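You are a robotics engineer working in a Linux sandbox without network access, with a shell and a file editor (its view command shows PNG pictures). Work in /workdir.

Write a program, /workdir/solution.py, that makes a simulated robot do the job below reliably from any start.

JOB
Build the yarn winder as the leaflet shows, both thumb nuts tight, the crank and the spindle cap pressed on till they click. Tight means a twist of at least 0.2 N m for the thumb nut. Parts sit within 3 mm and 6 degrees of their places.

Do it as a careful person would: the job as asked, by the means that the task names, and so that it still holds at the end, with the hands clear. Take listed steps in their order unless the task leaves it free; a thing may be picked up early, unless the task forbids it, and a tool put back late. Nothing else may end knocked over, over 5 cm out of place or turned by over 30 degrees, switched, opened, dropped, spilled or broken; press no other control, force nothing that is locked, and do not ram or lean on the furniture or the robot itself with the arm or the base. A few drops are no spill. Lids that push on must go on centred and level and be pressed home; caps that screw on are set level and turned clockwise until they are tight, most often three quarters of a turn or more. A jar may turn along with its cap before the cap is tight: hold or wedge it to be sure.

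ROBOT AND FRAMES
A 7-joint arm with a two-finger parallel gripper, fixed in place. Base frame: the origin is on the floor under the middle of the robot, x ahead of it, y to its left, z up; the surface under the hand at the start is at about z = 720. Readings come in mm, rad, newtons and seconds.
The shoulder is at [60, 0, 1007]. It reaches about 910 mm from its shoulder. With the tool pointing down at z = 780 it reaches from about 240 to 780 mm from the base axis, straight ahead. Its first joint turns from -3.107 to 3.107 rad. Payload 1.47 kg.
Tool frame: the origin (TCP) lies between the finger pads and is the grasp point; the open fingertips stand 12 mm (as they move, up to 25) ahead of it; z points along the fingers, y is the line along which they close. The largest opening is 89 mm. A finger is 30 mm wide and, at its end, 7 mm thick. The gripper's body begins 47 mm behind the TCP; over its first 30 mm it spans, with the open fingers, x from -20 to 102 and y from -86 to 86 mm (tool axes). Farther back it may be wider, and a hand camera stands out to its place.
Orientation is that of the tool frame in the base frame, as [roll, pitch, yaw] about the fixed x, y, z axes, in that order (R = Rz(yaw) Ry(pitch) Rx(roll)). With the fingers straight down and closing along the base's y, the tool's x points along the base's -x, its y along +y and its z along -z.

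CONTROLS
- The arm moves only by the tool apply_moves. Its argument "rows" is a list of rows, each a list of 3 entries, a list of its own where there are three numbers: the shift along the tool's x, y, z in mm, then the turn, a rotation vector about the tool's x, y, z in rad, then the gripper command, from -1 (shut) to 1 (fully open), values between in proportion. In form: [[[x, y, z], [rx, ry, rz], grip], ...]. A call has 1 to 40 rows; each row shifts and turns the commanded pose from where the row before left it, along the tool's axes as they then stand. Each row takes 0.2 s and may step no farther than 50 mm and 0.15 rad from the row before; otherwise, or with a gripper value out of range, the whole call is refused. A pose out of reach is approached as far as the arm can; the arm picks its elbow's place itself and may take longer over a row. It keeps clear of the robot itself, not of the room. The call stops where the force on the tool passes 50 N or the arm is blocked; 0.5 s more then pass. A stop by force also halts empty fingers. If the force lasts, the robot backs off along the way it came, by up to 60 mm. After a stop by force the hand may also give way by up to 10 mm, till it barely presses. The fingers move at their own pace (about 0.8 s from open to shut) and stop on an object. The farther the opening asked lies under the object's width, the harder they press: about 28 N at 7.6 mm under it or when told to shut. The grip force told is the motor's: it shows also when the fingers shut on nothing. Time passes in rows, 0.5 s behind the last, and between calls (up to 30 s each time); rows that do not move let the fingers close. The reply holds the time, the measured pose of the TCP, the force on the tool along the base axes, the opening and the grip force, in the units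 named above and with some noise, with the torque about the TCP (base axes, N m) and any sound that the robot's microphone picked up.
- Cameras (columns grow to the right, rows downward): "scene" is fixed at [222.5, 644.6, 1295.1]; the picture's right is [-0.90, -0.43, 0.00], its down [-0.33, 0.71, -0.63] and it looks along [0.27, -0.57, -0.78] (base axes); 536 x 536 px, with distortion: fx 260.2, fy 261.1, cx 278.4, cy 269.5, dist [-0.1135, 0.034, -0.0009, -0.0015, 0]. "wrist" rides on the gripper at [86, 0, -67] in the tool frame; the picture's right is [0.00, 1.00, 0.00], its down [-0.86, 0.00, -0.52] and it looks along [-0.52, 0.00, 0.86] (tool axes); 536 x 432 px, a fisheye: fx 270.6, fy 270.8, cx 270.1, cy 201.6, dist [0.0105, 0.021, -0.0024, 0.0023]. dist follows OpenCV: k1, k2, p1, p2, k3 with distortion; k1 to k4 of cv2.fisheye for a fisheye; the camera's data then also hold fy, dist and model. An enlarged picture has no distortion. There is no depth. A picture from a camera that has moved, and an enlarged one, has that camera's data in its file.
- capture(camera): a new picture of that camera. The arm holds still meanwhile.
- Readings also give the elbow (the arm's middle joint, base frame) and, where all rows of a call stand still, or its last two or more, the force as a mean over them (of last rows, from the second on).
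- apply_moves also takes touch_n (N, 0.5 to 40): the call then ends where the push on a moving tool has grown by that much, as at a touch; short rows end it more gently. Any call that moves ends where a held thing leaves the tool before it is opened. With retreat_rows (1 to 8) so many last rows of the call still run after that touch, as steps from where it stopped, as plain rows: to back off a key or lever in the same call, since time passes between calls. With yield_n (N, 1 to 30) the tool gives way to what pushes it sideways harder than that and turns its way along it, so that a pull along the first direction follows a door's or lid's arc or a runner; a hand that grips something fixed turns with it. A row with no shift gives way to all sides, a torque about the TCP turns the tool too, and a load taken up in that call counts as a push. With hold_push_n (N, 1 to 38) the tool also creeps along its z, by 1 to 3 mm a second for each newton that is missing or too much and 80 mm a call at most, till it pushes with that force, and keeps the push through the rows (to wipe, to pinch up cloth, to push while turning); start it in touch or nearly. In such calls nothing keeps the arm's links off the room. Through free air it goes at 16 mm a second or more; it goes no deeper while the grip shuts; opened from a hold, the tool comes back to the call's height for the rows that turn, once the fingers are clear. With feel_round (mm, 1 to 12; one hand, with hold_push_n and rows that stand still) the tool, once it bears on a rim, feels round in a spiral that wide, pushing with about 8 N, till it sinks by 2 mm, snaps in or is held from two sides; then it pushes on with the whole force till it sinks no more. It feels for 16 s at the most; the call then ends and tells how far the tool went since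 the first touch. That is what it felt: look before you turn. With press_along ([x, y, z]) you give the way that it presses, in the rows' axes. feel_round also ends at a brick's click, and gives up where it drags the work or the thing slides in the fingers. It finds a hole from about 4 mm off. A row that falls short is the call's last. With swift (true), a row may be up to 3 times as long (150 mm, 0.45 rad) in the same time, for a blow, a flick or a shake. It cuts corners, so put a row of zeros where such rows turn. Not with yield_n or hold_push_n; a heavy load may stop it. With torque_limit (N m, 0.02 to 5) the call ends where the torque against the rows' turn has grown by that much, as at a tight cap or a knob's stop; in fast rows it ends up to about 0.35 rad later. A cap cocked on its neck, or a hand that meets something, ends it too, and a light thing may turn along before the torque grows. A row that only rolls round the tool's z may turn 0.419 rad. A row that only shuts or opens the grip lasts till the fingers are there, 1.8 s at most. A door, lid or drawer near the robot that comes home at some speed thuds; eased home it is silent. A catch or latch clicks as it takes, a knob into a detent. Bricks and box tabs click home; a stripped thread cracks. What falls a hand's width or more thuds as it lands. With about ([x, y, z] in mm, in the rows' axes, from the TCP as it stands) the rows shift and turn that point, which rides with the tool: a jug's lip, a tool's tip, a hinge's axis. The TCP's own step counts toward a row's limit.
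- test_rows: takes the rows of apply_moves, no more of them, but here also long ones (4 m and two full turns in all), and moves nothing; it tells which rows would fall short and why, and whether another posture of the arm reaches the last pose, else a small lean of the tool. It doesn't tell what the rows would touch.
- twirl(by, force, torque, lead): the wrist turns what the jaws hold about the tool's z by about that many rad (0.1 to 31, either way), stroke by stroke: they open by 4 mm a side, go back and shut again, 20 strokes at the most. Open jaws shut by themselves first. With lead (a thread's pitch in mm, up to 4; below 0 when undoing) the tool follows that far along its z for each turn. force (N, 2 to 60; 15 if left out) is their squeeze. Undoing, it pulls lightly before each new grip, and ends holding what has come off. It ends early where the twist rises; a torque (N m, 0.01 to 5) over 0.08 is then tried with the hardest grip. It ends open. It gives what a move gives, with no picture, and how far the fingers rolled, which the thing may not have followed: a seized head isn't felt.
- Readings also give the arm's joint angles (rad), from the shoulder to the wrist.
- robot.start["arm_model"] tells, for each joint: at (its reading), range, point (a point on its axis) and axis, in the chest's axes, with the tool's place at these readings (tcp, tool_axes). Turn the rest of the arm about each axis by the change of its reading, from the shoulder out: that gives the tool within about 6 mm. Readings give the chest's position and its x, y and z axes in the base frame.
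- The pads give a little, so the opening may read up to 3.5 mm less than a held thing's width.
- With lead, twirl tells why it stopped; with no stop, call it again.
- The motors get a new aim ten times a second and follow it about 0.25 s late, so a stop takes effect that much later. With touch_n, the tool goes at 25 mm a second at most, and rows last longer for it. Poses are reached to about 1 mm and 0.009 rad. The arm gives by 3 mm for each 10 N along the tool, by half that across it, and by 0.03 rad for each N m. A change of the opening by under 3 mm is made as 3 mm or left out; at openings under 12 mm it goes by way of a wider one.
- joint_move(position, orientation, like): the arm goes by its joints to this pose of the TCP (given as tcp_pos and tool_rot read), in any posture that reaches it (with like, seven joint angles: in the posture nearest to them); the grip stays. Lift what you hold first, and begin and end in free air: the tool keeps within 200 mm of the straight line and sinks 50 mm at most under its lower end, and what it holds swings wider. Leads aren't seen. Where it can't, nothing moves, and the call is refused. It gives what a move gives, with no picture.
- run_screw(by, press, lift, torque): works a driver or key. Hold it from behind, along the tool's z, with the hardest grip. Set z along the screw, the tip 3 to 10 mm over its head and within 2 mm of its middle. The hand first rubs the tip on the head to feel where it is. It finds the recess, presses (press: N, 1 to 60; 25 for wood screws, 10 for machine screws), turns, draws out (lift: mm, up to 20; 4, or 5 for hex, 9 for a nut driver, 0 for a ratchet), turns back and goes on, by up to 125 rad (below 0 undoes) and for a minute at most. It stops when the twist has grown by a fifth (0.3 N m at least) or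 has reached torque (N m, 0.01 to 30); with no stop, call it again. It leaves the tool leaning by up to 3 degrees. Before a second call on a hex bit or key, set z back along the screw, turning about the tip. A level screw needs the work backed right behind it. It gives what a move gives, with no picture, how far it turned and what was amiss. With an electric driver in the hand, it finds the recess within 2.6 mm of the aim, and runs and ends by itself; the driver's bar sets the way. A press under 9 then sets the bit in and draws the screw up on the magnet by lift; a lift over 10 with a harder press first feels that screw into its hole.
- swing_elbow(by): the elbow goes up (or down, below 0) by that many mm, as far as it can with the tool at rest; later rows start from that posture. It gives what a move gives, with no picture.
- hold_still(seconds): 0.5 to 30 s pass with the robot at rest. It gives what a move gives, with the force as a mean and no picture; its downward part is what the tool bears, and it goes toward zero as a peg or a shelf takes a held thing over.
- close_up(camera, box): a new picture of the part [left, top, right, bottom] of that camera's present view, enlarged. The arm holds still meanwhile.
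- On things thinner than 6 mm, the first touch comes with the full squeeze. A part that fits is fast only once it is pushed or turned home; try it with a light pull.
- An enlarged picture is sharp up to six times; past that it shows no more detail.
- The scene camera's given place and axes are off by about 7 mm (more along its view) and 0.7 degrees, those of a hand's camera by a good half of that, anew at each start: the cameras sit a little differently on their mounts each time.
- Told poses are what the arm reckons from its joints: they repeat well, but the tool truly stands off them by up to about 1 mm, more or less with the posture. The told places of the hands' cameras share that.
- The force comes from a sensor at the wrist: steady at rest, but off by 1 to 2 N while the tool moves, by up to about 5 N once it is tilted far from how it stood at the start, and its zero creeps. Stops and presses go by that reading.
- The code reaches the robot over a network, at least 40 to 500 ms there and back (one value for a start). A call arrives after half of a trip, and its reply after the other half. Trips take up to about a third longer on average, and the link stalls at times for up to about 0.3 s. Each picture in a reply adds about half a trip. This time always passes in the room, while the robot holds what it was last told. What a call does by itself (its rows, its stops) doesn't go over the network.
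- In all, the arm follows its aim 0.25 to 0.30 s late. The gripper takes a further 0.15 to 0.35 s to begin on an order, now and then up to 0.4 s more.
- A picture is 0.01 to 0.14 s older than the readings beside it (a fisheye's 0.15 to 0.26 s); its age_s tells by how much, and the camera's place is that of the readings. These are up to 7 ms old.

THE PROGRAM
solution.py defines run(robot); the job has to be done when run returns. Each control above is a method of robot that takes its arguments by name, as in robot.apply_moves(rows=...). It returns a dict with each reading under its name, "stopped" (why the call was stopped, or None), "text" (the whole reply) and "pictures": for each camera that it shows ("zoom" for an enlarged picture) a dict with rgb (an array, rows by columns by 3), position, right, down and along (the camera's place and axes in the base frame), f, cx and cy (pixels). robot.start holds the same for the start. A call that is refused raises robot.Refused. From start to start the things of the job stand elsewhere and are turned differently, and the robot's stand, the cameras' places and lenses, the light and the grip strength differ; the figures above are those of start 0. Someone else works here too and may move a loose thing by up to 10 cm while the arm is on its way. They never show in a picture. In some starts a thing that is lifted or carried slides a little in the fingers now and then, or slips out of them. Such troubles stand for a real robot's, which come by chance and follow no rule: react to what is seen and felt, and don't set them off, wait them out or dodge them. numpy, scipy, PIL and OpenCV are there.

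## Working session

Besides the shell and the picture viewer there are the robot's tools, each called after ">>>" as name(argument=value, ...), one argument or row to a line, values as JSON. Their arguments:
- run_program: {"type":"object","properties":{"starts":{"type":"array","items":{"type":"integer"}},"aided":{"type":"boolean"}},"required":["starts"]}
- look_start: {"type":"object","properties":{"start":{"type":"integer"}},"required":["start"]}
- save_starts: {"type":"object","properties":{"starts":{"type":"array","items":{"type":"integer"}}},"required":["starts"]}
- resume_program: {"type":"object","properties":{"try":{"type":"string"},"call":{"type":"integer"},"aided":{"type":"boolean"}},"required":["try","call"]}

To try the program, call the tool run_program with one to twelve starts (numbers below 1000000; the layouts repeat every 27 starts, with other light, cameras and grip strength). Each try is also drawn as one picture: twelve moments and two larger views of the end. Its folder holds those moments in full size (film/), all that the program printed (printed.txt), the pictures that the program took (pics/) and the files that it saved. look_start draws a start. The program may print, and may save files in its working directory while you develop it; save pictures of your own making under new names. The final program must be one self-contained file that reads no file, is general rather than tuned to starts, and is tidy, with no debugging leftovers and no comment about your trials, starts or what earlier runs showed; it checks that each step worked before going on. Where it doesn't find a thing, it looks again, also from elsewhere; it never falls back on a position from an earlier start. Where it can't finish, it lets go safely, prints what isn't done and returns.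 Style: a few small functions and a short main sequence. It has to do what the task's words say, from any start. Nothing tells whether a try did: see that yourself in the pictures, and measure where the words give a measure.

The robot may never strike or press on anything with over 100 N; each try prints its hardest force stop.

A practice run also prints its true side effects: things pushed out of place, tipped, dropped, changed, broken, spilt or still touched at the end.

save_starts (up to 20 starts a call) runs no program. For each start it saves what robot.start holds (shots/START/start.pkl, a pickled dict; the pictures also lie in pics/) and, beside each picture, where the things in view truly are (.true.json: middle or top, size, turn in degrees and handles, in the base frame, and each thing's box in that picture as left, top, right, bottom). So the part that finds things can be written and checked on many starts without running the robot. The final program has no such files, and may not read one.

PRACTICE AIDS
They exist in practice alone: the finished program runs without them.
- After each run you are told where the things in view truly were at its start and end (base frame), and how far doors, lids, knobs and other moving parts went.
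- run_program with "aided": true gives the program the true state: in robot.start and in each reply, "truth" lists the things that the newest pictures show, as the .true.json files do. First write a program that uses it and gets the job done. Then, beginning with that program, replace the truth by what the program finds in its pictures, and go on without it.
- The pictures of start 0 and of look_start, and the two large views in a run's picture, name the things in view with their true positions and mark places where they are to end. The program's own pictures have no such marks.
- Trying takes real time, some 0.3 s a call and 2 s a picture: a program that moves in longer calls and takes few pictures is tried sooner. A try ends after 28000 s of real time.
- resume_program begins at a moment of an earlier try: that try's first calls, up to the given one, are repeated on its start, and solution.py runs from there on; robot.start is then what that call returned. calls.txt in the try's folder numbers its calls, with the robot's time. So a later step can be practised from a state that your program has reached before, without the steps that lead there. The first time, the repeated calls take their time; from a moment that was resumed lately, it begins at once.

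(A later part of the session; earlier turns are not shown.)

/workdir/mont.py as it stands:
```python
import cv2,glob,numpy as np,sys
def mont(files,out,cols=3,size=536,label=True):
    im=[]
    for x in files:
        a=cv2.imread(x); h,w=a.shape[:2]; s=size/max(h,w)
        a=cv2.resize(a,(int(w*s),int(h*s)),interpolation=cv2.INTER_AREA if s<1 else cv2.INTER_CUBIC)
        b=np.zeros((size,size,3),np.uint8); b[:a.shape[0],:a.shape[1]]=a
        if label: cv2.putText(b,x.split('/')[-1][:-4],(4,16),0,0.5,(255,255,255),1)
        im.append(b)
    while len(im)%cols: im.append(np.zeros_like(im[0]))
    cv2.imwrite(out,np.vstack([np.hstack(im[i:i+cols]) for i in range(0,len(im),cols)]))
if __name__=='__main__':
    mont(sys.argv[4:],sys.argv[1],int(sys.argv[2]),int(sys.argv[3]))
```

>>> run_program(
  starts=[101,205,206,207,208,209],
)

```text
start 101: the program ran to its end; ended at 2625 s after 1389 calls; force stops 0; side effects: none; picture: runs/035_start101/film.png
truly, at the start (base frame, mm): red gear middle [233.0, 418.0, 747.0], turned 49.0 degrees; blue gear middle [407.0, 528.0, 735.0], turned 58.0 degrees; spindle gear middle [813.0, 116.0, 796.0], turned 127.0 degrees; gear bridge middle [415.0, 167.0, 734.0], turned -43.0 degrees; cone platter middle [580.0, 113.0, 729.0], turned -45.0 degrees; winding cone middle [714.0, 99.0, 761.0], turned -176.0 degrees; tall yarn guide middle [650.0, 6.0, 794.0], turned 18.0 degrees; short yarn guide middle [593.0, -13.0, 772.0], turned 18.0 degrees; thumb nut middle [675.0, 337.0, 727.0], turned -150.0 degrees; thumb nut middle [751.0, 218.0, 727.0], turned -122.0 degrees; winder crank middle [538.0, 190.0, 730.0], turned 0.0 degrees; spindle cap middle [791.0, 40.0, 729.0], turned -9.0 degrees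; guide block middle [622.0, -3.0, 732.0], turned -72.0 degrees; bridge rest middle [415.0, 167.0, 725.0], turned -43.0 degrees
truly, at the end (base frame, mm): red gear middle [512.0, 357.0, 772.0], turned 32.0 degrees; blue gear middle [560.0, 310.0, 760.0], turned 46.0 degrees; gear bridge middle [548.0, 321.0, 762.0], turned -45.0 degrees; cone platter middle [590.0, 280.0, 797.0], turned 85.0 degrees; winding cone middle [590.0, 280.0, 847.0], turned 90.0 degrees; tall yarn guide middle [681.0, 231.0, 792.0], turned 137.0 degrees; short yarn guide middle [638.0, 189.0, 770.0], turned 135.0 degrees; thumb nut middle [470.0, 400.0, 773.0], turned -56.0 degrees; thumb nut middle [626.0, 244.0, 773.0], turned -61.0 degrees; winder crank middle [496.0, 341.0, 808.0], turned -45.0 degrees; spindle cap middle [590.0, 280.0, 898.0], turned 29.0 degrees; leaflet middle [749.0, 457.0, 853.0], turned -43.0 degrees; bridge rest middle [415.0, 167.0, 725.0], turned -43.0 degrees
red gear: it slipped from the fingers
blue gear: it slipped from the fingers
spindle gear: it slipped from the fingers
gear bridge: it slipped from the fingers
left thumb nut: it has moved
left thumb nut: it slipped from the fingers
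left thumb nut: it slipped from the fingers
left thumb nut: it slipped from the fingers
cone platter: it slipped from the fingers
winding cone: it slipped from the fingers
spindle cap: it slipped from the fingers
tall yarn guide: it slipped from the fingers
tall yarn guide: it slipped from the fingers
The yarn winder is built.

start 205: the program ran to its end; ended at 3336 s after 1647 calls; force stops 0; side effects: none; picture: runs/035_start205/film.png
truly, at the start (base frame, mm): red gear middle [217.0, 394.0, 747.0], turned 73.0 degrees; blue gear middle [313.0, 490.0, 735.0], turned -49.0 degrees; spindle gear middle [709.0, 106.0, 796.0], turned 170.0 degrees; gear bridge middle [467.0, 221.0, 734.0], turned -53.0 degrees; cone platter middle [753.0, 223.0, 729.0], turned -110.0 degrees; winding cone middle [659.0, 178.0, 761.0], turned -55.0 degrees; tall yarn guide middle [655.0, 13.0, 794.0], turned 11.0 degrees; short yarn guide middle [596.0, 2.0, 772.0], turned 11.0 degrees; thumb nut middle [554.0, 440.0, 727.0], turned -61.0 degrees; thumb nut middle [460.0, 581.0, 727.0], turned -26.0 degrees; winder crank middle [339.0, 350.0, 730.0], turned 111.0 degrees; spindle cap middle [340.0, 210.0, 729.0], turned -46.0 degrees; guide block middle [625.0, 8.0, 732.0], turned -79.0 degrees; bridge rest middle [467.0, 221.0, 725.0], turned -53.0 degrees
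truly, at the end (base frame, mm): red gear middle [477.0, 392.0, 772.0], turned -10.0 degrees; blue gear middle [524.0, 346.0, 760.0], turned 78.0 degrees; gear bridge middle [513.0, 358.0, 762.0], turned -45.0 degrees; cone platter middle [554.0, 316.0, 797.0], turned 140.0 degrees; winding cone middle [554.0, 315.0, 847.0], turned -31.0 degrees; tall yarn guide middle [646.0, 267.0, 792.0], turned 135.0 degrees; short yarn guide middle [603.0, 225.0, 770.0], turned 135.0 degrees; thumb nut middle [590.0, 280.0, 773.0], turned 117.0 degrees; thumb nut middle [435.0, 435.0, 773.0], turned -124.0 degrees; winder crank middle [460.0, 377.0, 808.0], turned -47.0 degrees; spindle cap middle [554.0, 315.0, 898.0], turned -46.0 degrees; leaflet middle [704.0, 550.0, 853.0], turned -42.0 degrees; bridge rest middle [468.0, 222.0, 725.0], turned -53.0 degrees
red gear: it slipped from the fingers
blue gear: it slipped from the fingers
spindle gear: it does not go on
gear bridge: it slipped from the fingers
left thumb nut: it slipped from the fingers
left thumb nut: it slipped from the fingers
right thumb nut: it has moved
winder crank: it slipped from the fingers
cone platter: it slipped from the fingers
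cone platter: it slipped from the fingers
winding cone: it slipped from the fingers
winding cone: it slipped from the fingers
spindle cap: it slipped from the fingers
tall yarn guide: it slipped from the fingers
tall yarn guide: it slipped from the fingers
The yarn winder is built.

start 206: the program ran to its end; ended at 2675 s after 1195 calls; force stops 0; side effects: none; picture: runs/035_start206/film.png
truly, at the start (base frame, mm): red gear middle [185.0, 543.0, 747.0], turned 139.0 degrees; blue gear middle [237.0, 627.0, 735.0], turned 125.0 degrees; spindle gear middle [698.0, 335.0, 796.0], turned 1.0 degrees; gear bridge middle [334.0, 328.0, 734.0], turned -51.0 degrees; cone platter middle [539.0, 247.0, 729.0], turned 48.0 degrees; winding cone middle [817.0, 354.0, 761.0], turned 19.0 degrees; tall yarn guide middle [586.0, 141.0, 794.0], turned 67.0 degrees; short yarn guide middle [563.0, 86.0, 772.0], turned 67.0 degrees; thumb nut middle [419.0, 383.0, 727.0], turned -22.0 degrees; thumb nut middle [491.0, 186.0, 727.0], turned -40.0 degrees; winder crank middle [538.0, 538.0, 730.0], turned 88.0 degrees; spindle cap middle [744.0, 235.0, 729.0], turned -19.0 degrees; guide block middle [575.0, 113.0, 732.0], turned -23.0 degrees; bridge rest middle [334.0, 328.0, 725.0], turned -51.0 degrees
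truly, at the end (base frame, mm): red gear middle [442.0, 499.0, 772.0], turned 123.0 degrees; blue gear middle [489.0, 452.0, 760.0], turned 112.0 degrees; spindle gear middle [519.0, 421.0, 821.0], turned 12.0 degrees; gear bridge middle [477.0, 463.0, 762.0], turned -45.0 degrees; cone platter middle [518.0, 421.0, 797.0], turned -83.0 degrees; winding cone middle [631.0, 551.0, 738.0], turned -150.0 degrees; tall yarn guide middle [610.0, 373.0, 792.0], turned 136.0 degrees; short yarn guide middle [567.0, 331.0, 770.0], turned 134.0 degrees; thumb nut middle [399.0, 541.0, 773.0], turned -78.0 degrees; thumb nut middle [555.0, 386.0, 773.0], turned -7.0 degrees; winder crank middle [425.0, 483.0, 808.0], turned -47.0 degrees; spindle cap middle [519.0, 421.0, 898.0], turned 14.0 degrees; leaflet middle [626.0, 704.0, 853.0], turned -36.0 degrees; bridge rest middle [335.0, 329.0, 725.0], turned -51.0 degrees; yellow braiding bobbin middle [238.0, 759.0, 738.0], turned -45.0 degrees
red gear: it slipped from the fingers
blue gear: it slipped from the fingers
blue gear: it has moved
gear bridge: it slipped from the fingers
left thumb nut: it slipped from the fingers
left thumb nut: it slipped from the fingers
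winder crank: it slipped from the fingers
cone platter: it slipped from the fingers
winding cone: it slipped from the fingers
winding cone: there is no way to grasp it
winding cone: there is no way to grasp it
winding cone: there is no way to grasp it
winding cone: there is no way to grasp it
FAILED winding cone
spindle cap: it slipped from the fingers
tall yarn guide: it slipped from the fingers
The yarn winder is built.

start 207: the program ran to its end; ended at 2720 s after 1269 calls; force stops 0; side effects: none; picture: runs/035_start207/film.png
truly, at the start (base frame, mm): red gear middle [232.0, 455.0, 747.0], turned 62.0 degrees; blue gear middle [413.0, 591.0, 735.0], turned -44.0 degrees; spindle gear middle [598.0, -42.0, 796.0], turned 62.0 degrees; gear bridge middle [424.0, 204.0, 734.0], turned -53.0 degrees; cone platter middle [656.0, 146.0, 729.0], turned -31.0 degrees; winding cone middle [740.0, 228.0, 761.0], turned -16.0 degrees; tall yarn guide middle [591.0, 64.0, 794.0], turned 50.0 degrees; short yarn guide middle [552.0, 18.0, 772.0], turned 50.0 degrees; thumb nut middle [566.0, 450.0, 727.0], turned 162.0 degrees; thumb nut middle [531.0, 205.0, 727.0], turned -20.0 degrees; winder crank middle [692.0, 52.0, 730.0], turned -148.0 degrees; spindle cap middle [376.0, 344.0, 729.0], turned 154.0 degrees; bridge rest middle [424.0, 204.0, 725.0], turned -53.0 degrees; guide block middle [572.0, 41.0, 732.0], turned -40.0 degrees; blue braiding bobbin middle [106.0, 502.0, 738.0], turned -45.0 degrees; green braiding bobbin middle [167.0, 547.0, 738.0], turned -45.0 degrees
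truly, at the end (base frame, mm): red gear middle [477.0, 393.0, 772.0], turned 34.0 degrees; blue gear middle [524.0, 345.0, 760.0], turned -91.0 degrees; gear bridge middle [513.0, 357.0, 762.0], turned -45.0 degrees; cone platter middle [555.0, 315.0, 797.0], turned -159.0 degrees; winding cone middle [555.0, 315.0, 847.0], turned -22.0 degrees; tall yarn guide middle [646.0, 267.0, 792.0], turned -45.0 degrees; short yarn guide middle [603.0, 225.0, 770.0], turned 135.0 degrees; thumb nut middle [566.0, 904.0, 733.0], turned -73.0 degrees; thumb nut middle [590.0, 280.0, 773.0], turned 27.0 degrees; winder crank middle [462.0, 376.0, 808.0], turned -42.0 degrees; spindle cap middle [554.0, 315.0, 898.0], turned -50.0 degrees; leaflet middle [739.0, 486.0, 853.0], turned -40.0 degrees; bridge rest middle [424.0, 204.0, 725.0], turned -53.0 degrees
red gear: it slipped from the fingers
blue gear: it has moved
blue gear: it slipped from the fingers
gear bridge: it slipped from the fingers
left thumb nut: it slipped from the fingers
left thumb nut: it slipped from the fingers
left thumb nut: it is nowhere to be seen
left thumb nut: it is nowhere to be seen
left thumb nut: it is nowhere to be seen
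left thumb nut: it is nowhere to be seen
FAILED left thumb nut
winder crank: it slipped from the fingers
cone platter: it slipped from the fingers
winding cone: it slipped from the fingers
spindle cap: it slipped from the fingers
spindle cap: the hand met something
spindle cap: the hand met something
tall yarn guide: it slipped from the fingers
tall yarn guide: it slipped from the fingers
The yarn winder is built.

start 208: the program ran to its end; ended at 2910 s after 1387 calls; force stops 0; side effects: none; picture: runs/035_start208/film.png
truly, at the start (base frame, mm): red gear middle [206.0, 524.0, 747.0], turned -15.0 degrees; blue gear middle [394.0, 633.0, 735.0], turned -132.0 degrees; spindle gear middle [491.0, 134.0, 796.0], turned -147.0 degrees; gear bridge middle [375.0, 312.0, 734.0], turned -44.0 degrees; cone platter middle [537.0, 214.0, 729.0], turned -45.0 degrees; winding cone middle [608.0, 52.0, 761.0], turned 33.0 degrees; tall yarn guide middle [691.0, 215.0, 794.0], turned 28.0 degrees; short yarn guide middle [639.0, 186.0, 772.0], turned 28.0 degrees; thumb nut middle [346.0, 247.0, 727.0], turned 87.0 degrees; thumb nut middle [344.0, 590.0, 727.0], turned 63.0 degrees; winder crank middle [332.0, 496.0, 730.0], turned 175.0 degrees; spindle cap middle [768.0, 133.0, 729.0], turned -153.0 degrees; guide block middle [665.0, 200.0, 732.0], turned -62.0 degrees
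truly, at the end (base frame, mm): red gear middle [477.0, 463.0, 772.0], turned -6.0 degrees; blue gear middle [524.0, 417.0, 760.0], turned -179.0 degrees; gear bridge middle [513.0, 428.0, 762.0], turned -45.0 degrees; cone platter middle [554.0, 387.0, 797.0], turned 120.0 degrees; winding cone middle [554.0, 387.0, 847.0], turned 43.0 degrees; tall yarn guide middle [646.0, 337.0, 792.0], turned -44.0 degrees; short yarn guide middle [603.0, 295.0, 770.0], turned 134.0 degrees; thumb nut middle [435.0, 506.0, 773.0], turned 6.0 degrees; thumb nut middle [590.0, 350.0, 773.0], turned 82.0 degrees; winder crank middle [462.0, 446.0, 808.0], turned -42.0 degrees; spindle cap middle [554.0, 386.0, 898.0], turned 88.0 degrees; leaflet middle [680.0, 634.0, 853.0], turned -50.0 degrees; bridge rest middle [370.0, 308.0, 725.0], turned -48.0 degrees; guide block middle [665.0, 200.0, 732.0], turned -62.0 degrees
red gear: it slipped from the fingers
blue gear: it has moved
blue gear: it slipped from the fingers
spindle gear: it slipped from the fingers
gear bridge: it slipped from the fingers
left thumb nut: it slipped from the fingers
left thumb nut: it slipped from the fingers
winder crank: it has moved
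winder crank: it has moved
winder crank: it has moved
winder crank: it has moved
FAILED winder crank
cone platter: it slipped from the fingers
winding cone: it slipped from the fingers
winding cone: it slipped from the fingers
spindle cap: it slipped from the fingers
tall yarn guide: it slipped from the fingers
tall yarn guide: it slipped from the fingers
winder crank: it has moved
winder crank: it has moved
The yarn winder is built.

start 209: the program ran to its end; ended at 3111 s after 1467 calls; force stops 0; side effects: none; picture: runs/035_start209/film.png
truly, at the start (base frame, mm): red gear middle [233.0, 418.0, 747.0], turned 49.0 degrees; blue gear middle [407.0, 528.0, 735.0], turned 58.0 degrees; spindle gear middle [813.0, 116.0, 796.0], turned 127.0 degrees; gear bridge middle [415.0, 167.0, 734.0], turned -43.0 degrees; cone platter middle [580.0, 113.0, 729.0], turned -45.0 degrees; winding cone middle [714.0, 99.0, 761.0], turned -176.0 degrees; tall yarn guide middle [650.0, 6.0, 794.0], turned 18.0 degrees; short yarn guide middle [593.0, -13.0, 772.0], turned 18.0 degrees; thumb nut middle [675.0, 337.0, 727.0], turned -150.0 degrees; thumb nut middle [751.0, 218.0, 727.0], turned -122.0 degrees; winder crank middle [538.0, 190.0, 730.0], turned 0.0 degrees; spindle cap middle [791.0, 40.0, 729.0], turned -9.0 degrees; guide block middle [622.0, -3.0, 732.0], turned -72.0 degrees; bridge rest middle [415.0, 167.0, 725.0], turned -43.0 degrees
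truly, at the end (base frame, mm): red gear middle [512.0, 357.0, 772.0], turned 54.0 degrees; blue gear middle [559.0, 310.0, 760.0], turned 49.0 degrees; gear bridge middle [548.0, 321.0, 762.0], turned -45.0 degrees; cone platter middle [589.0, 280.0, 797.0], turned 104.0 degrees; winding cone middle [589.0, 280.0, 847.0], turned 107.0 degrees; tall yarn guide middle [579.0, 16.0, 728.0], turned 119.0 degrees; short yarn guide middle [621.0, 57.0, 728.0], turned -75.0 degrees; thumb nut middle [470.0, 400.0, 773.0], turned 0.0 degrees; thumb nut middle [626.0, 244.0, 773.0], turned -25.0 degrees; winder crank middle [496.0, 341.0, 808.0], turned -44.0 degrees; spindle cap middle [590.0, 280.0, 898.0], turned -130.0 degrees; leaflet middle [749.0, 457.0, 853.0], turned -43.0 degrees; bridge rest middle [415.0, 167.0, 725.0], turned -43.0 degrees
red gear: it slipped from the fingers
blue gear: it slipped from the fingers
spindle gear: it does not go on
gear bridge: it slipped from the fingers
left thumb nut: it slipped from the fingers
left thumb nut: it slipped from the fingers
left thumb nut: it slipped from the fingers
winder crank: it slipped from the fingers
cone platter: it slipped from the fingers
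winding cone: it slipped from the fingers
spindle cap: it slipped from the fingers
tall yarn guide: it slipped from the fingers
tall yarn guide: the grasp missed
tall yarn guide: the grasp missed
tall yarn guide: the grasp missed
tall yarn guide: the grasp missed
FAILED tall yarn guide
short yarn guide: it slipped from the fingers
short yarn guide: there is no way to grasp it
short yarn guide: there is no way to grasp it
short yarn guide: there is no way to grasp it
short yarn guide: there is no way to grasp it
FAILED short yarn guide
The yarn winder is built.
```

```bash
cd /workdir && echo 208; grep -n "crank" runs/035_start208/log.txt | grep "PLAN\|IDENT\|AT \|SLIDE\|DROP\|still\|FAILED" | cut -c1-200 | head -50; echo 209; grep -n "guide" runs/035_start209/log.txt | grep "PLAN\|IDENT\|AT \|SLIDE\|DROP\|still\|FAILED" | cut -c1-200 | uniq -f1 | head -70
```

```text
208
690:AT winder crank inf [-145.6   -70.73   12.19] tilt 92
691:PLAN winder crank None
693:PLAN winder crank ('28.3', 16, '(304.1 503.5 751.7 h102.8 l-42.0)', '(276.8 421.0 752.8 h154.0 l50.0)')
696:  fit88 still_there winder crank [ 0.83 -1.3  24.34 -0.   -0.    1.87] sup 0.55 [360.14 480.39 732.02]
700:  fit89 still_there winder crank [ 1.04 -2.9  35.83  0.    0.   47.29] sup 0.43 [361.83 478.75 732.06]
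706:AT winder crank inf [-145.82  -70.87   12.19] tilt 92
707:PLAN winder crank None
709:PLAN winder crank ('28.3', 16, '(303.9 503.5 751.7 h102.8 l-42.0)', '(276.8 421.0 752.8 h154.0 l50.0)')
712:  fit91 still_there winder crank [ 0.96 -1.04 15.81  0.    0.    6.32] sup 0.52 [360.08 480.82 732.02]
716:  fit92 still_there winder crank [ 0.92 -2.46 20.64  0.   -0.   30.96] sup 0.45 [361.43 479.18 732.04]
722:AT winder crank inf [-145.7   -70.62   12.19] tilt 92
723:PLAN winder crank None
725:PLAN winder crank ('28.3', 16, '(304.1 503.5 751.7 h102.9 l-42.0)', '(276.8 421.0 752.8 h154.0 l50.0)')
728:  fit94 still_there winder crank [ 0.86 -1.39  9.55  0.    0.    2.65] sup 0.57 [360.19 480.47 732.01]
732:  fit95 still_there winder crank [ 0.88 -2.58 40.08 -0.    0.   39.44] sup 0.42 [361.61 478.94 732.05]
738:AT winder crank inf [-145.73  -70.5    12.19] tilt 92
739:PLAN winder crank None
741:PLAN winder crank ('28.3', 16, '(304.2 503.7 751.7 h102.9 l-42.0)', '(276.8 421.0 752.8 h154.0 l50.0)')
744:  fit97 still_there winder crank [ 0.66 -1.23  4.18  0.    0.    8.26] sup 0.56 [360.14 480.87 732.  ]
748:  fit98 still_there winder crank [ 0.93 -2.45 23.25  0.   -0.   29.99] sup 0.44 [361.48 479.22 732.03]
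752:FAILED winder crank
1198:AT winder crank inf [-145.57  -70.94   12.19] tilt 92
1199:PLAN winder crank None
1201:PLAN winder crank ('28.3', 16, '(304.2 503.7 751.7 h102.4 l-42.0)', '(496.5 178.7 752.8 h109.0 l50.0)')
1204:  fit184 still_there winder crank [ 0.95 -0.96 12.14  0.    0.   13.44] sup 0.55 [360.3  480.86 732.01]
1208:  fit185 still_there winder crank [ 0.65 -2.42 21.94  0.    0.   30.39] sup 0.44 [361.37 479.25 732.03]
1214:AT winder crank inf [-145.79  -70.72   12.19] tilt 92
1215:PLAN winder crank None
1217:PLAN winder crank ('28.2', 16, '(304.0 503.6 751.7 h102.9 l-42.0)', '(496.5 178.7 752.8 h109.0 l50.0)')
1220:  fit187 still_there winder crank [ 0.82 -0.95 12.87  0.    0.    5.6 ] sup 0.56 [360.05 480.97 732.01]
1224:  fit188 still_there winder crank [ 0.91 -2.99 28.9   0.   -0.   32.86] sup 0.46 [361.42 478.86 732.04]
1230:AT winder crank inf [-146.03  -70.51   12.19] tilt 92
1231:PLAN winder crank None
1232:PLAN winder crank None
1234:PLAN winder crank ('25.8', 14, '(352.3 488.3 748.8 h12.9 l-5.8)', '(535.1 206.4 748.8 h29.9 l-5.8)')
1237:  fit190 still_there winder crank [-0.01 -0.53 -1.12  0.    0.   -4.08] sup 0.73 [359.07 481.46 732.  ]
1241:  fit191 still_there winder crank [-0.77  0.18  6.04  0.    0.   -1.7 ] sup 0.63 [358.28 481.59 732.  ]
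1245:DROP early winder crank
1261:AT winder crank inf [ 182.6  -136.74   12.19] tilt 92
1262:PLAN winder crank None
1264:PLAN winder crank ('26.2', 16, '(482.2 212.4 747.2 h-60.1 l62.0)', '(519.0 176.8 758.9 h-26.0 l-30.0)')
1267:  fit195 still_there winder crank [ 0.97 -0.37  4.12 -0.    0.    0.35] sup 0.62 [545.28 202.28 732.  ]
1271:  fit196 still_there winder crank [-0.29  0.17 -8.09  0.    0.    0.61] sup 0.63 [544.99 202.47 732.  ]
1288:AT winder crank inf [ 151.12 -131.52    0.19] tilt 0
1290:PLAN winder crank ('3.6', 24, '(525.8 228.6 746.4 h60.3 l-0.0)', '(476.9 463.9 814.2 h44.9 l0.0)')
1293:  fit200 still_there winder crank [ -0.2    0.18 -13.35   0.    -0.    -1.76] sup 0.66 [525.62 228.78 719.99]
1297:  fit201 still_there winder crank [  0.26  -0.18 -24.53   0.    -0.     6.42] sup 0.48 [525.76 228.68 719.96]
1320:AT winder crank 2.0 [-49.91   0.49  70.04] tilt 6
1332:AT winder crank 0.0 [-49.64   0.22  68.02] tilt 0
209
1436:AT tall yarn guide inf [ 295.9  -150.7     8.49] tilt 0
1438:PLAN tall yarn guide ('2.9', 5, '(649.6 6.4 860.6 h-87.7 l-0.0)', '(679.9 231.7 858.1 h45.0 l-0.0)')
1441:  fit175 still_there tall yarn guide [-0.06 -0.3   0.11  0.    0.   28.87] sup 0.59 [649.53   6.15 728.  ]
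1445:  fit176 still_there tall yarn guide [ 0.08 -0.22 -0.75  0.    0.   68.59] sup 0.63 [649.61   5.93 728.  ]
1449:DROP tall yarn guide
1460:IDENT tall yarn guide [623.06  36.28 728.  ] [632.43  53.49 726.69] tilt 90 0.68
1461:AT tall yarn guide inf [ 250.49 -129.58    7.18] tilt 90
1462:PLAN tall yarn guide None
1464:PLAN tall yarn guide ('36.5', 20, '(525.7 -17.3 747.1 h33.6 l-0.4)', '(284.6 445.5 747.4 h-30.0 l-0.0)')
1467:  fit179 still_there tall yarn guide [ 0.58  0.24 11.56  0.    0.    0.71] sup 0.71 [632.98  53.76 726.7 ]
1471:  fit180 still_there tall yarn guide [-0.1  -0.03  6.13  0.    0.    3.56] sup 0.55 [632.76  53.93 726.71]
1480:AT tall yarn guide inf [ 250.33 -129.37    7.18] tilt 90
1481:PLAN tall yarn guide None
1483:PLAN tall yarn guide ('36.5', 20, '(525.9 -17.3 747.1 h33.7 l-0.4)', '(284.6 445.5 747.4 h-30.0 l-0.0)')
1486:  fit183 still_there tall yarn guide [ 0.55  0.    1.75  0.   -0.   -2.12] sup 0.39 [633.1   53.64 726.69]
1490:  fit184 still_there tall yarn guide [-0.08  0.03  0.36  0.   -0.    1.03] sup 0.46 [632.97  53.72 726.69]
1499:AT tall yarn guide inf [ 249.97 -129.38    7.18] tilt 90
1500:PLAN tall yarn guide None
1502:PLAN tall yarn guide ('36.5', 20, '(525.8 -17.3 747.1 h33.8 l-0.4)', '(284.6 445.5 747.4 h-30.0 l-0.0)')
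1505:  fit187 still_there tall yarn guide [ 0.32 -0.12  4.52  0.   -0.   -0.07] sup 0.50 [632.52  53.88 726.7 ]
1509:  fit188 still_there tall yarn guide [ 0.36  0.15  0.1   0.   -0.   -4.76] sup 0.47 [633.06  53.78 726.7 ]
1518:AT tall yarn guide inf [ 242.84 -127.56    7.18] tilt 90
1519:PLAN tall yarn guide None
1521:PLAN tall yarn guide ('36.5', 20, '(522.5 -11.5 747.1 h34.1 l-0.4)', '(284.6 445.5 747.4 h-30.0 l-0.0)')
1524:  fit191 still_there tall yarn guide [ 0.04 -0.67  1.25  0.   -0.    6.56] sup 0.39 [628.24  60.02 726.69]
1528:  fit192 still_there tall yarn guide [-0.06 -0.2   0.09  0.   -0.   -3.24] sup 0.45 [628.3   59.64 726.69]
1534:FAILED tall yarn guide
1537:AT short yarn guide inf [ 268.86 -204.32    8.49] tilt 0
1539:PLAN short yarn guide ('2.6', 5, '(592.5 -12.3 815.6 h-71.1 l-0.0)', '(637.5 189.3 813.1 h45.0 l-0.0)')
1542:  fit194 still_there short yarn guide [  0.07  -0.46  -0.43  -0.     0.   -17.84] sup 0.68 [592.62 -12.79 728.  ]
1546:  fit195 still_there short yarn guide [-0.2   0.06 -0.92 -0.    0.   11.05] sup 0.80 [592.42 -12.73 728.  ]
1550:DROP short yarn guide
1561:IDENT short yarn guide [606.7   52.68 740.  ] [578.01  45.26 725.33] tilt 89 0.65
1562:AT short yarn guide inf [ 217.85 -173.89    5.82] tilt 89
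1563:PLAN short yarn guide None
1569:SLIDE short yarn guide False
1575:AT short yarn guide inf [ 217.69 -173.53    5.82] tilt 89
1576:PLAN short yarn guide None
1582:SLIDE short yarn guide False
1588:AT short yarn guide inf [ 217.76 -173.42    5.82] tilt 89
1589:PLAN short yarn guide None
1595:SLIDE short yarn guide False
1601:AT short yarn guide inf [ 217.75 -173.48    5.82] tilt 89
1602:PLAN short yarn guide None
1608:SLIDE short yarn guide False
1611:FAILED short yarn guide
```

```bash
cd /workdir && python3 mont.py tmp/a.png 4 440 runs/035_start208/fit087.jpg runs/035_start208/fit088.jpg runs/035_start208/fit089.jpg runs/035_start208/fit191.jpg runs/035_start209/fit179.jpg runs/035_start209/fit180.jpg $(ls runs/035_start209/fit19[89].jpg runs/035_start209/fit20[0-9].jpg 2>/dev/null| head -2); sed -n 1468,1478p runs/035_start209/log.txt | cut -c1-200
```

```text
  #1347 _follow2<approach apply 3  t2848 (525.6 -17.6 789.5 h33.6 l-0.4) F [-0.6, 0.8, 0.6] T [-0.09, -0.1, -0.02] w 34.8   ('q', [0.1, 0.3, -0.1, 2.2, 0.0, 0.6, -0.7], 1274)
  #1348 _follow2<hover apply 1  t2849 (525.8 -17.4 789.8 h33.7 l-0.4) F [-0.7, 0.7, 0.5] T [-0.08, -0.11, -0.02] w 34.8   
  #1349 _follow2<reach_down apply 10 {'touch_n': 6} t2852 (526.2 -17.8 747.7 h33.7 l-0.4) F [-0.6, 1.0, 0.6] T [-0.11, -0.09, -0.02] w 34.8   
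  fit180 still_there tall yarn guide [-0.1  -0.03  6.13  0.    0.    3.56] sup 0.55 [632.76  53.93 726.71]
  #1352 _follow2<take apply 1  t2855 (526.0 -17.8 747.6 h33.7 l-0.4) F [-0.4, 0.8, 0.6] T [-0.1, -0.08, -0.03] w 4.4   
  #1353 _follow2<take apply 1  t2857 (526.0 -17.8 747.6 h33.7 l-0.4) F [-0.5, 0.9, 0.7] T [-0.1, -0.09, -0.02] w 34.8   
  #1354 _follow2<make_safe apply 1  t2858 (526.0 -17.8 747.6 h33.7 l-0.4) F [-0.6, 0.9, 0.6] T [-0.1, -0.09, -0.02] w 42.8   
  #1355 _follow2<approach apply 2  t2859 (525.9 -18.0 789.2 h33.7 l-0.4) F [-0.6, 1.0, 0.5] T [-0.12, -0.11, -0.02] w 42.8   ('q', [0.1, 0.3, -0.1, 2.3, 0.0, 0.6, -0.7], 1273)
  #1356 _follow2<approach apply 2  t2861 (526.4 -18.0 789.2 h33.7 l-0.4) F [-0.6, 0.9, 0.6] T [-0.11, -0.1, -0.02] w 42.8   ('q', [0.1, 0.3, -0.1, 2.2, 0.0, 0.6, -0.7], 1273)
  #1357 _follow2<approach apply 6  t2863 (587.3 23.4 898.4 h31.8 l13.9) F [-0.2, 0.6, 0.2] T [-0.05, -0.01, -0.05] w 42.8   ('q', [0.0, 0.1, -0.0, 2.1, 0.2, 0.7, -0.7], 1290)
  fit181 best_fit tall yarn guide [ 0.   -0.04  0.   -0.    0.    0.96] sup 0.58 [632.46  53.75 726.69]
```

View /workdir/tmp/a.png

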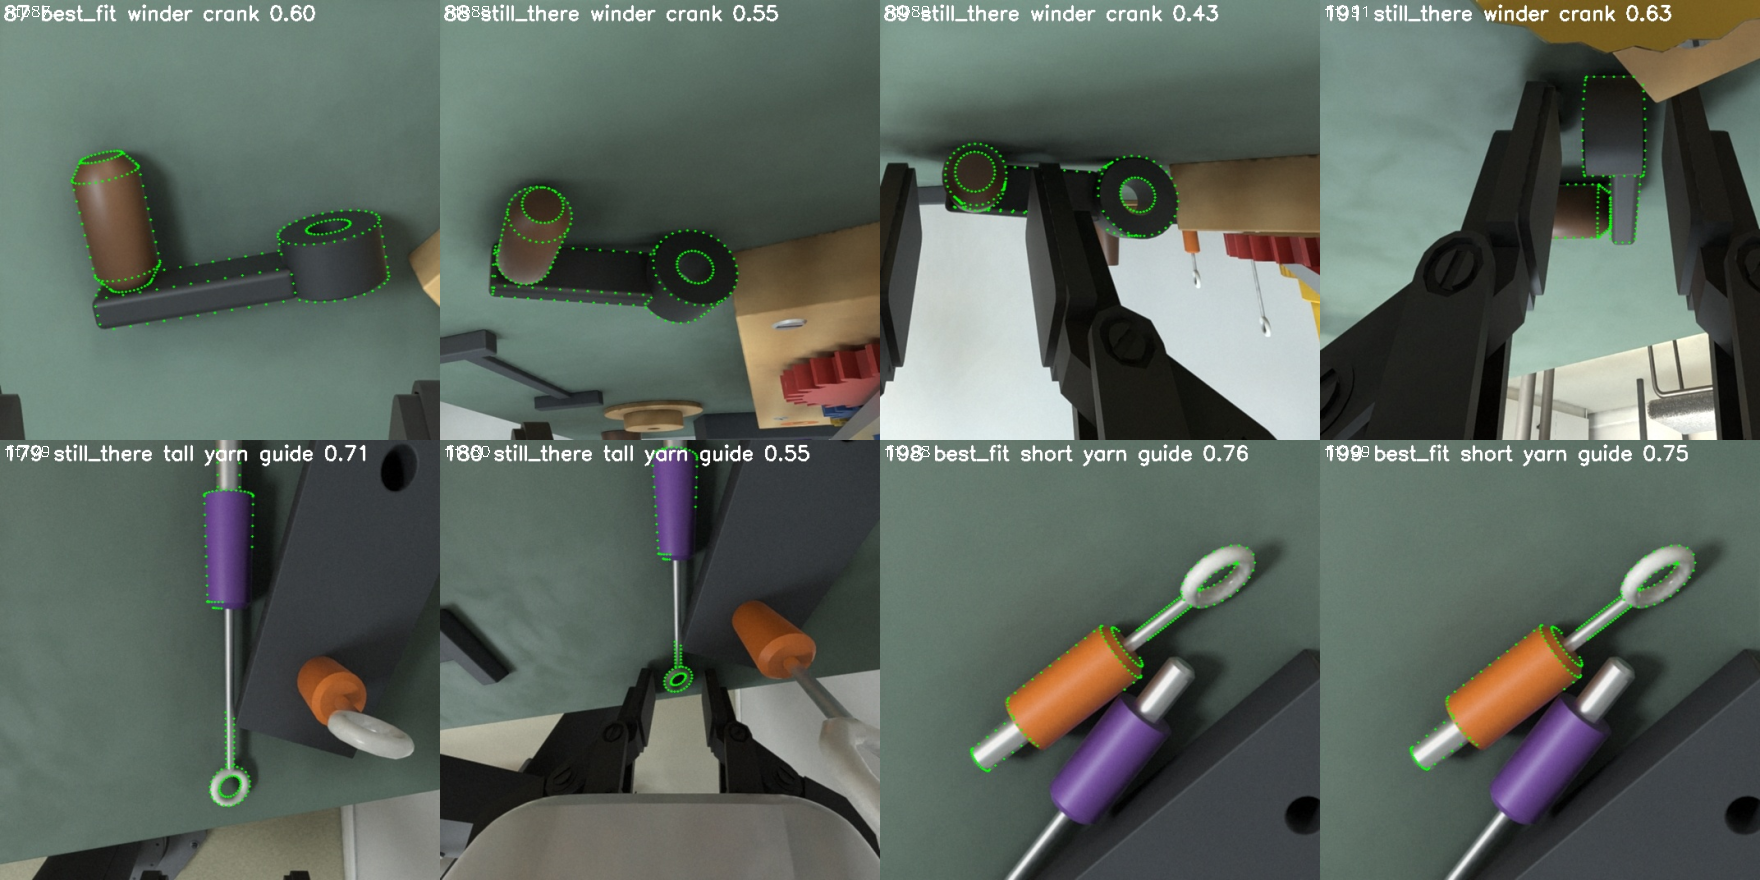

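```bash
cd /workdir && grep -n "cone" runs/035_start206/log.txt | grep -v platter | grep "PLAN\|IDENT\|AT \|SLIDE\|DROP\|still\|FAILED\|fit" | cut -c1-200 | uniq -f1 | head -24; echo; grep -n "cap" runs/035_start207/log.txt | grep "PLAN\|IDENT\|AT \|SLIDE\|DROP\|FAILED" | cut -c1-200 | uniq -f1;  grep -n "spindle gear" runs/035_start205/log.txt | grep "PLAN\|IDENT\|AT \|SLIDE\|DROP\|FAILED\|GAP\|HELD" | cut -c1-200 | head -30
```

```text
930:  fit130 best_fit winding cone [ 0.   -0.   -6.85  0.   -0.   -0.  ] sup 0.72 [817.94 354.18 719.99]
931:AT winding cone inf [317.47 164.     1.23] tilt 0
933:PLAN winding cone ('8.5', 35, '(810.0 349.6 784.0 h30.0 l30.0)', '(510.2 421.3 869.2 h-0.1 l30.0)')
936:  fit131 still_there winding cone [ 0.01 -0.81 -3.5   0.   -0.   -0.  ] sup 0.68 [817.95 353.37 719.99]
940:  fit132 still_there winding cone [  0.38   0.01 -13.88  -0.     0.     0.  ] sup 0.62 [818.33 353.37 719.98]
944:DROP winding cone
953:  fit133 best_fit winding cone [-0.   -0.   -1.24 -0.   -0.    0.44] sup 0.42 [655.93 516.72 743.3 ]
954:  fit134 best_fit winding cone [ 0.   -0.   -0.08  0.   -0.    0.72] sup 0.67 [655.78 517.32 740.03]
955:IDENT winding cone [655.46 511.48 743.31] [655.77 517.32 740.1 ] tilt 97 0.67
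956:AT winding cone inf [ 87.44 164.31  21.34] tilt 97
957:PLAN winding cone None
964:SLIDE winding cone False
968:  fit135 best_fit winding cone [-0.   -0.   -0.   -0.   -0.   -0.09] sup 0.70 [655.58 517.6  740.1 ]
969:  fit136 best_fit winding cone [ 0.   -0.    0.   -0.15 -0.12  0.2 ] sup 0.72 [655.68 517.53 740.43]
970:AT winding cone inf [ 87.11 164.38  21.34] tilt 97
971:PLAN winding cone None
978:SLIDE winding cone False
982:  fit137 best_fit winding cone [ 0.   -0.   -0.   -0.   -0.    0.06] sup 0.64 [655.57 517.34 740.1 ]
983:  fit138 best_fit winding cone [ 0.   -0.    0.   -0.02 -0.04  0.08] sup 0.65 [655.61 517.3  740.3 ]
984:AT winding cone inf [ 87.27 164.18  21.34] tilt 97
985:PLAN winding cone None
992:SLIDE winding cone False
996:  fit139 best_fit winding cone [-0.   -0.   -0.   -0.   -0.   -0.02] sup 0.66 [655.55 517.28 740.1 ]
997:  fit140 best_fit winding cone [ 0.    0.    0.   -0.03 -0.06 -0.14] sup 0.68 [655.59 517.24 740.3 ]

911:AT spindle cap inf [ -86.93 -105.89    0.36] tilt 0
913:PLAN spindle cap ('4.4', 22, '(369.6 339.4 746.5 h45.0 l0.0)', '(546.8 312.9 914.6 h30.2 l0.0)')
924:DROP early spindle cap
937:IDENT spindle cap [374.1  344.63 719.98] [378.67 341.31 731.  ] tilt 90 0.78
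938:AT spindle cap inf [ -81.84 -105.13   11.36] tilt 90
940:PLAN spindle cap ('37.4', 22, '(384.0 328.3 755.0 h-40.7 l-28.9)', '(559.3 292.4 900.6 h105.2 l60.0)')
953:AT spindle cap inf [ -81.37 -104.92   11.36] tilt 90
955:PLAN spindle cap ('52.4', 22, '(384.4 328.1 755.0 h-40.6 l-28.9)', '(559.3 292.4 900.6 h105.2 l60.0)')
968:AT spindle cap inf [ -81.29 -104.99   11.19] tilt 89
969:PLAN spindle cap None
976:PLAN spindle cap ('17.4', 18, '(385.8 335.4 747.5 h49.4 l-0.0)', '(299.0 439.9 747.5 h120.0 l0.0)')
1004:IDENT spindle cap [303.21 443.4  730.96] [290.51 436.18 730.92] tilt 90 0.70
1005:AT spindle cap inf [-211.24 -100.02   11.29] tilt 90
1007:PLAN spindle cap ('18.6', 22, '(309.9 447.2 748.9 h29.6 l-10.0)', '(561.8 300.9 910.4 h120.2 l80.0)')
1037:AT spindle cap -0.3 [ 59.44  -0.37 168.16] tilt 0
176:AT spindle gear inf [316.8  -38.6   -0.57] tilt 0
178:PLAN spindle gear ('2.2', 10, '(710.6 108.0 838.9 h20.1 l0.0)', '(555.5 317.3 864.4 h44.1 l0.0)')
189:DROP early spindle gear
193:HELD spindle gear [ 0. -0. -0.  0. -0. -0.]
200:GAP spindle gear [ 0.78 -0.08 19.35]
203:GAP spindle gear [-0.36  0.09 19.44]
205:HELD spindle gear [ 0. -0. -0.  0. -0. -0.]
208:GAP spindle gear [ 1.73 -0.74 19.45]
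213:GAP spindle gear [-1.72  0.61 18.74]
217:GAP spindle gear [ 2.93  0.33 18.75]
222:GAP spindle gear [ 0.67  0.05 18.84]
225:GAP spindle gear [-0.37  0.32 18.84]
229:GAP spindle gear [-0.25 -0.72 18.84]
233:GAP spindle gear [ 2.66 -1.25 18.95]
235:HELD spindle gear [ 0. -0. -0.  0. -0. -0.]
240:GAP spindle gear [-0.98  1.33 18.84]
246:GAP spindle gear [ 0.8  -1.28 17.94]
251:GAP spindle gear [ 2.29  0.71 18.24]
254:GAP spindle gear [-1.21  0.56 18.35]
259:GAP spindle gear [ 3.47 -0.37 18.15]
264:GAP spindle gear [-1.32  0.87 18.14]
268:GAP spindle gear [ 2.31 -0.59 18.45]
270:HELD spindle gear [-0.12 -0.06 12.72  3.45 -3.48  4.81]
273:GAP spindle gear [-0.22 -0.73  5.42]
277:GAP spindle gear [ 0.05 -0.52  5.32]
281:GAP spindle gear [0.02 0.38 5.22]
287:GAP spindle gear [2.08 0.1  5.32]
292:GAP spindle gear [-0.57 -0.02  5.22]
296:GAP spindle gear [0.45 0.67 5.32]
300:GAP spindle gear [-0.22  0.04  5.52]
```

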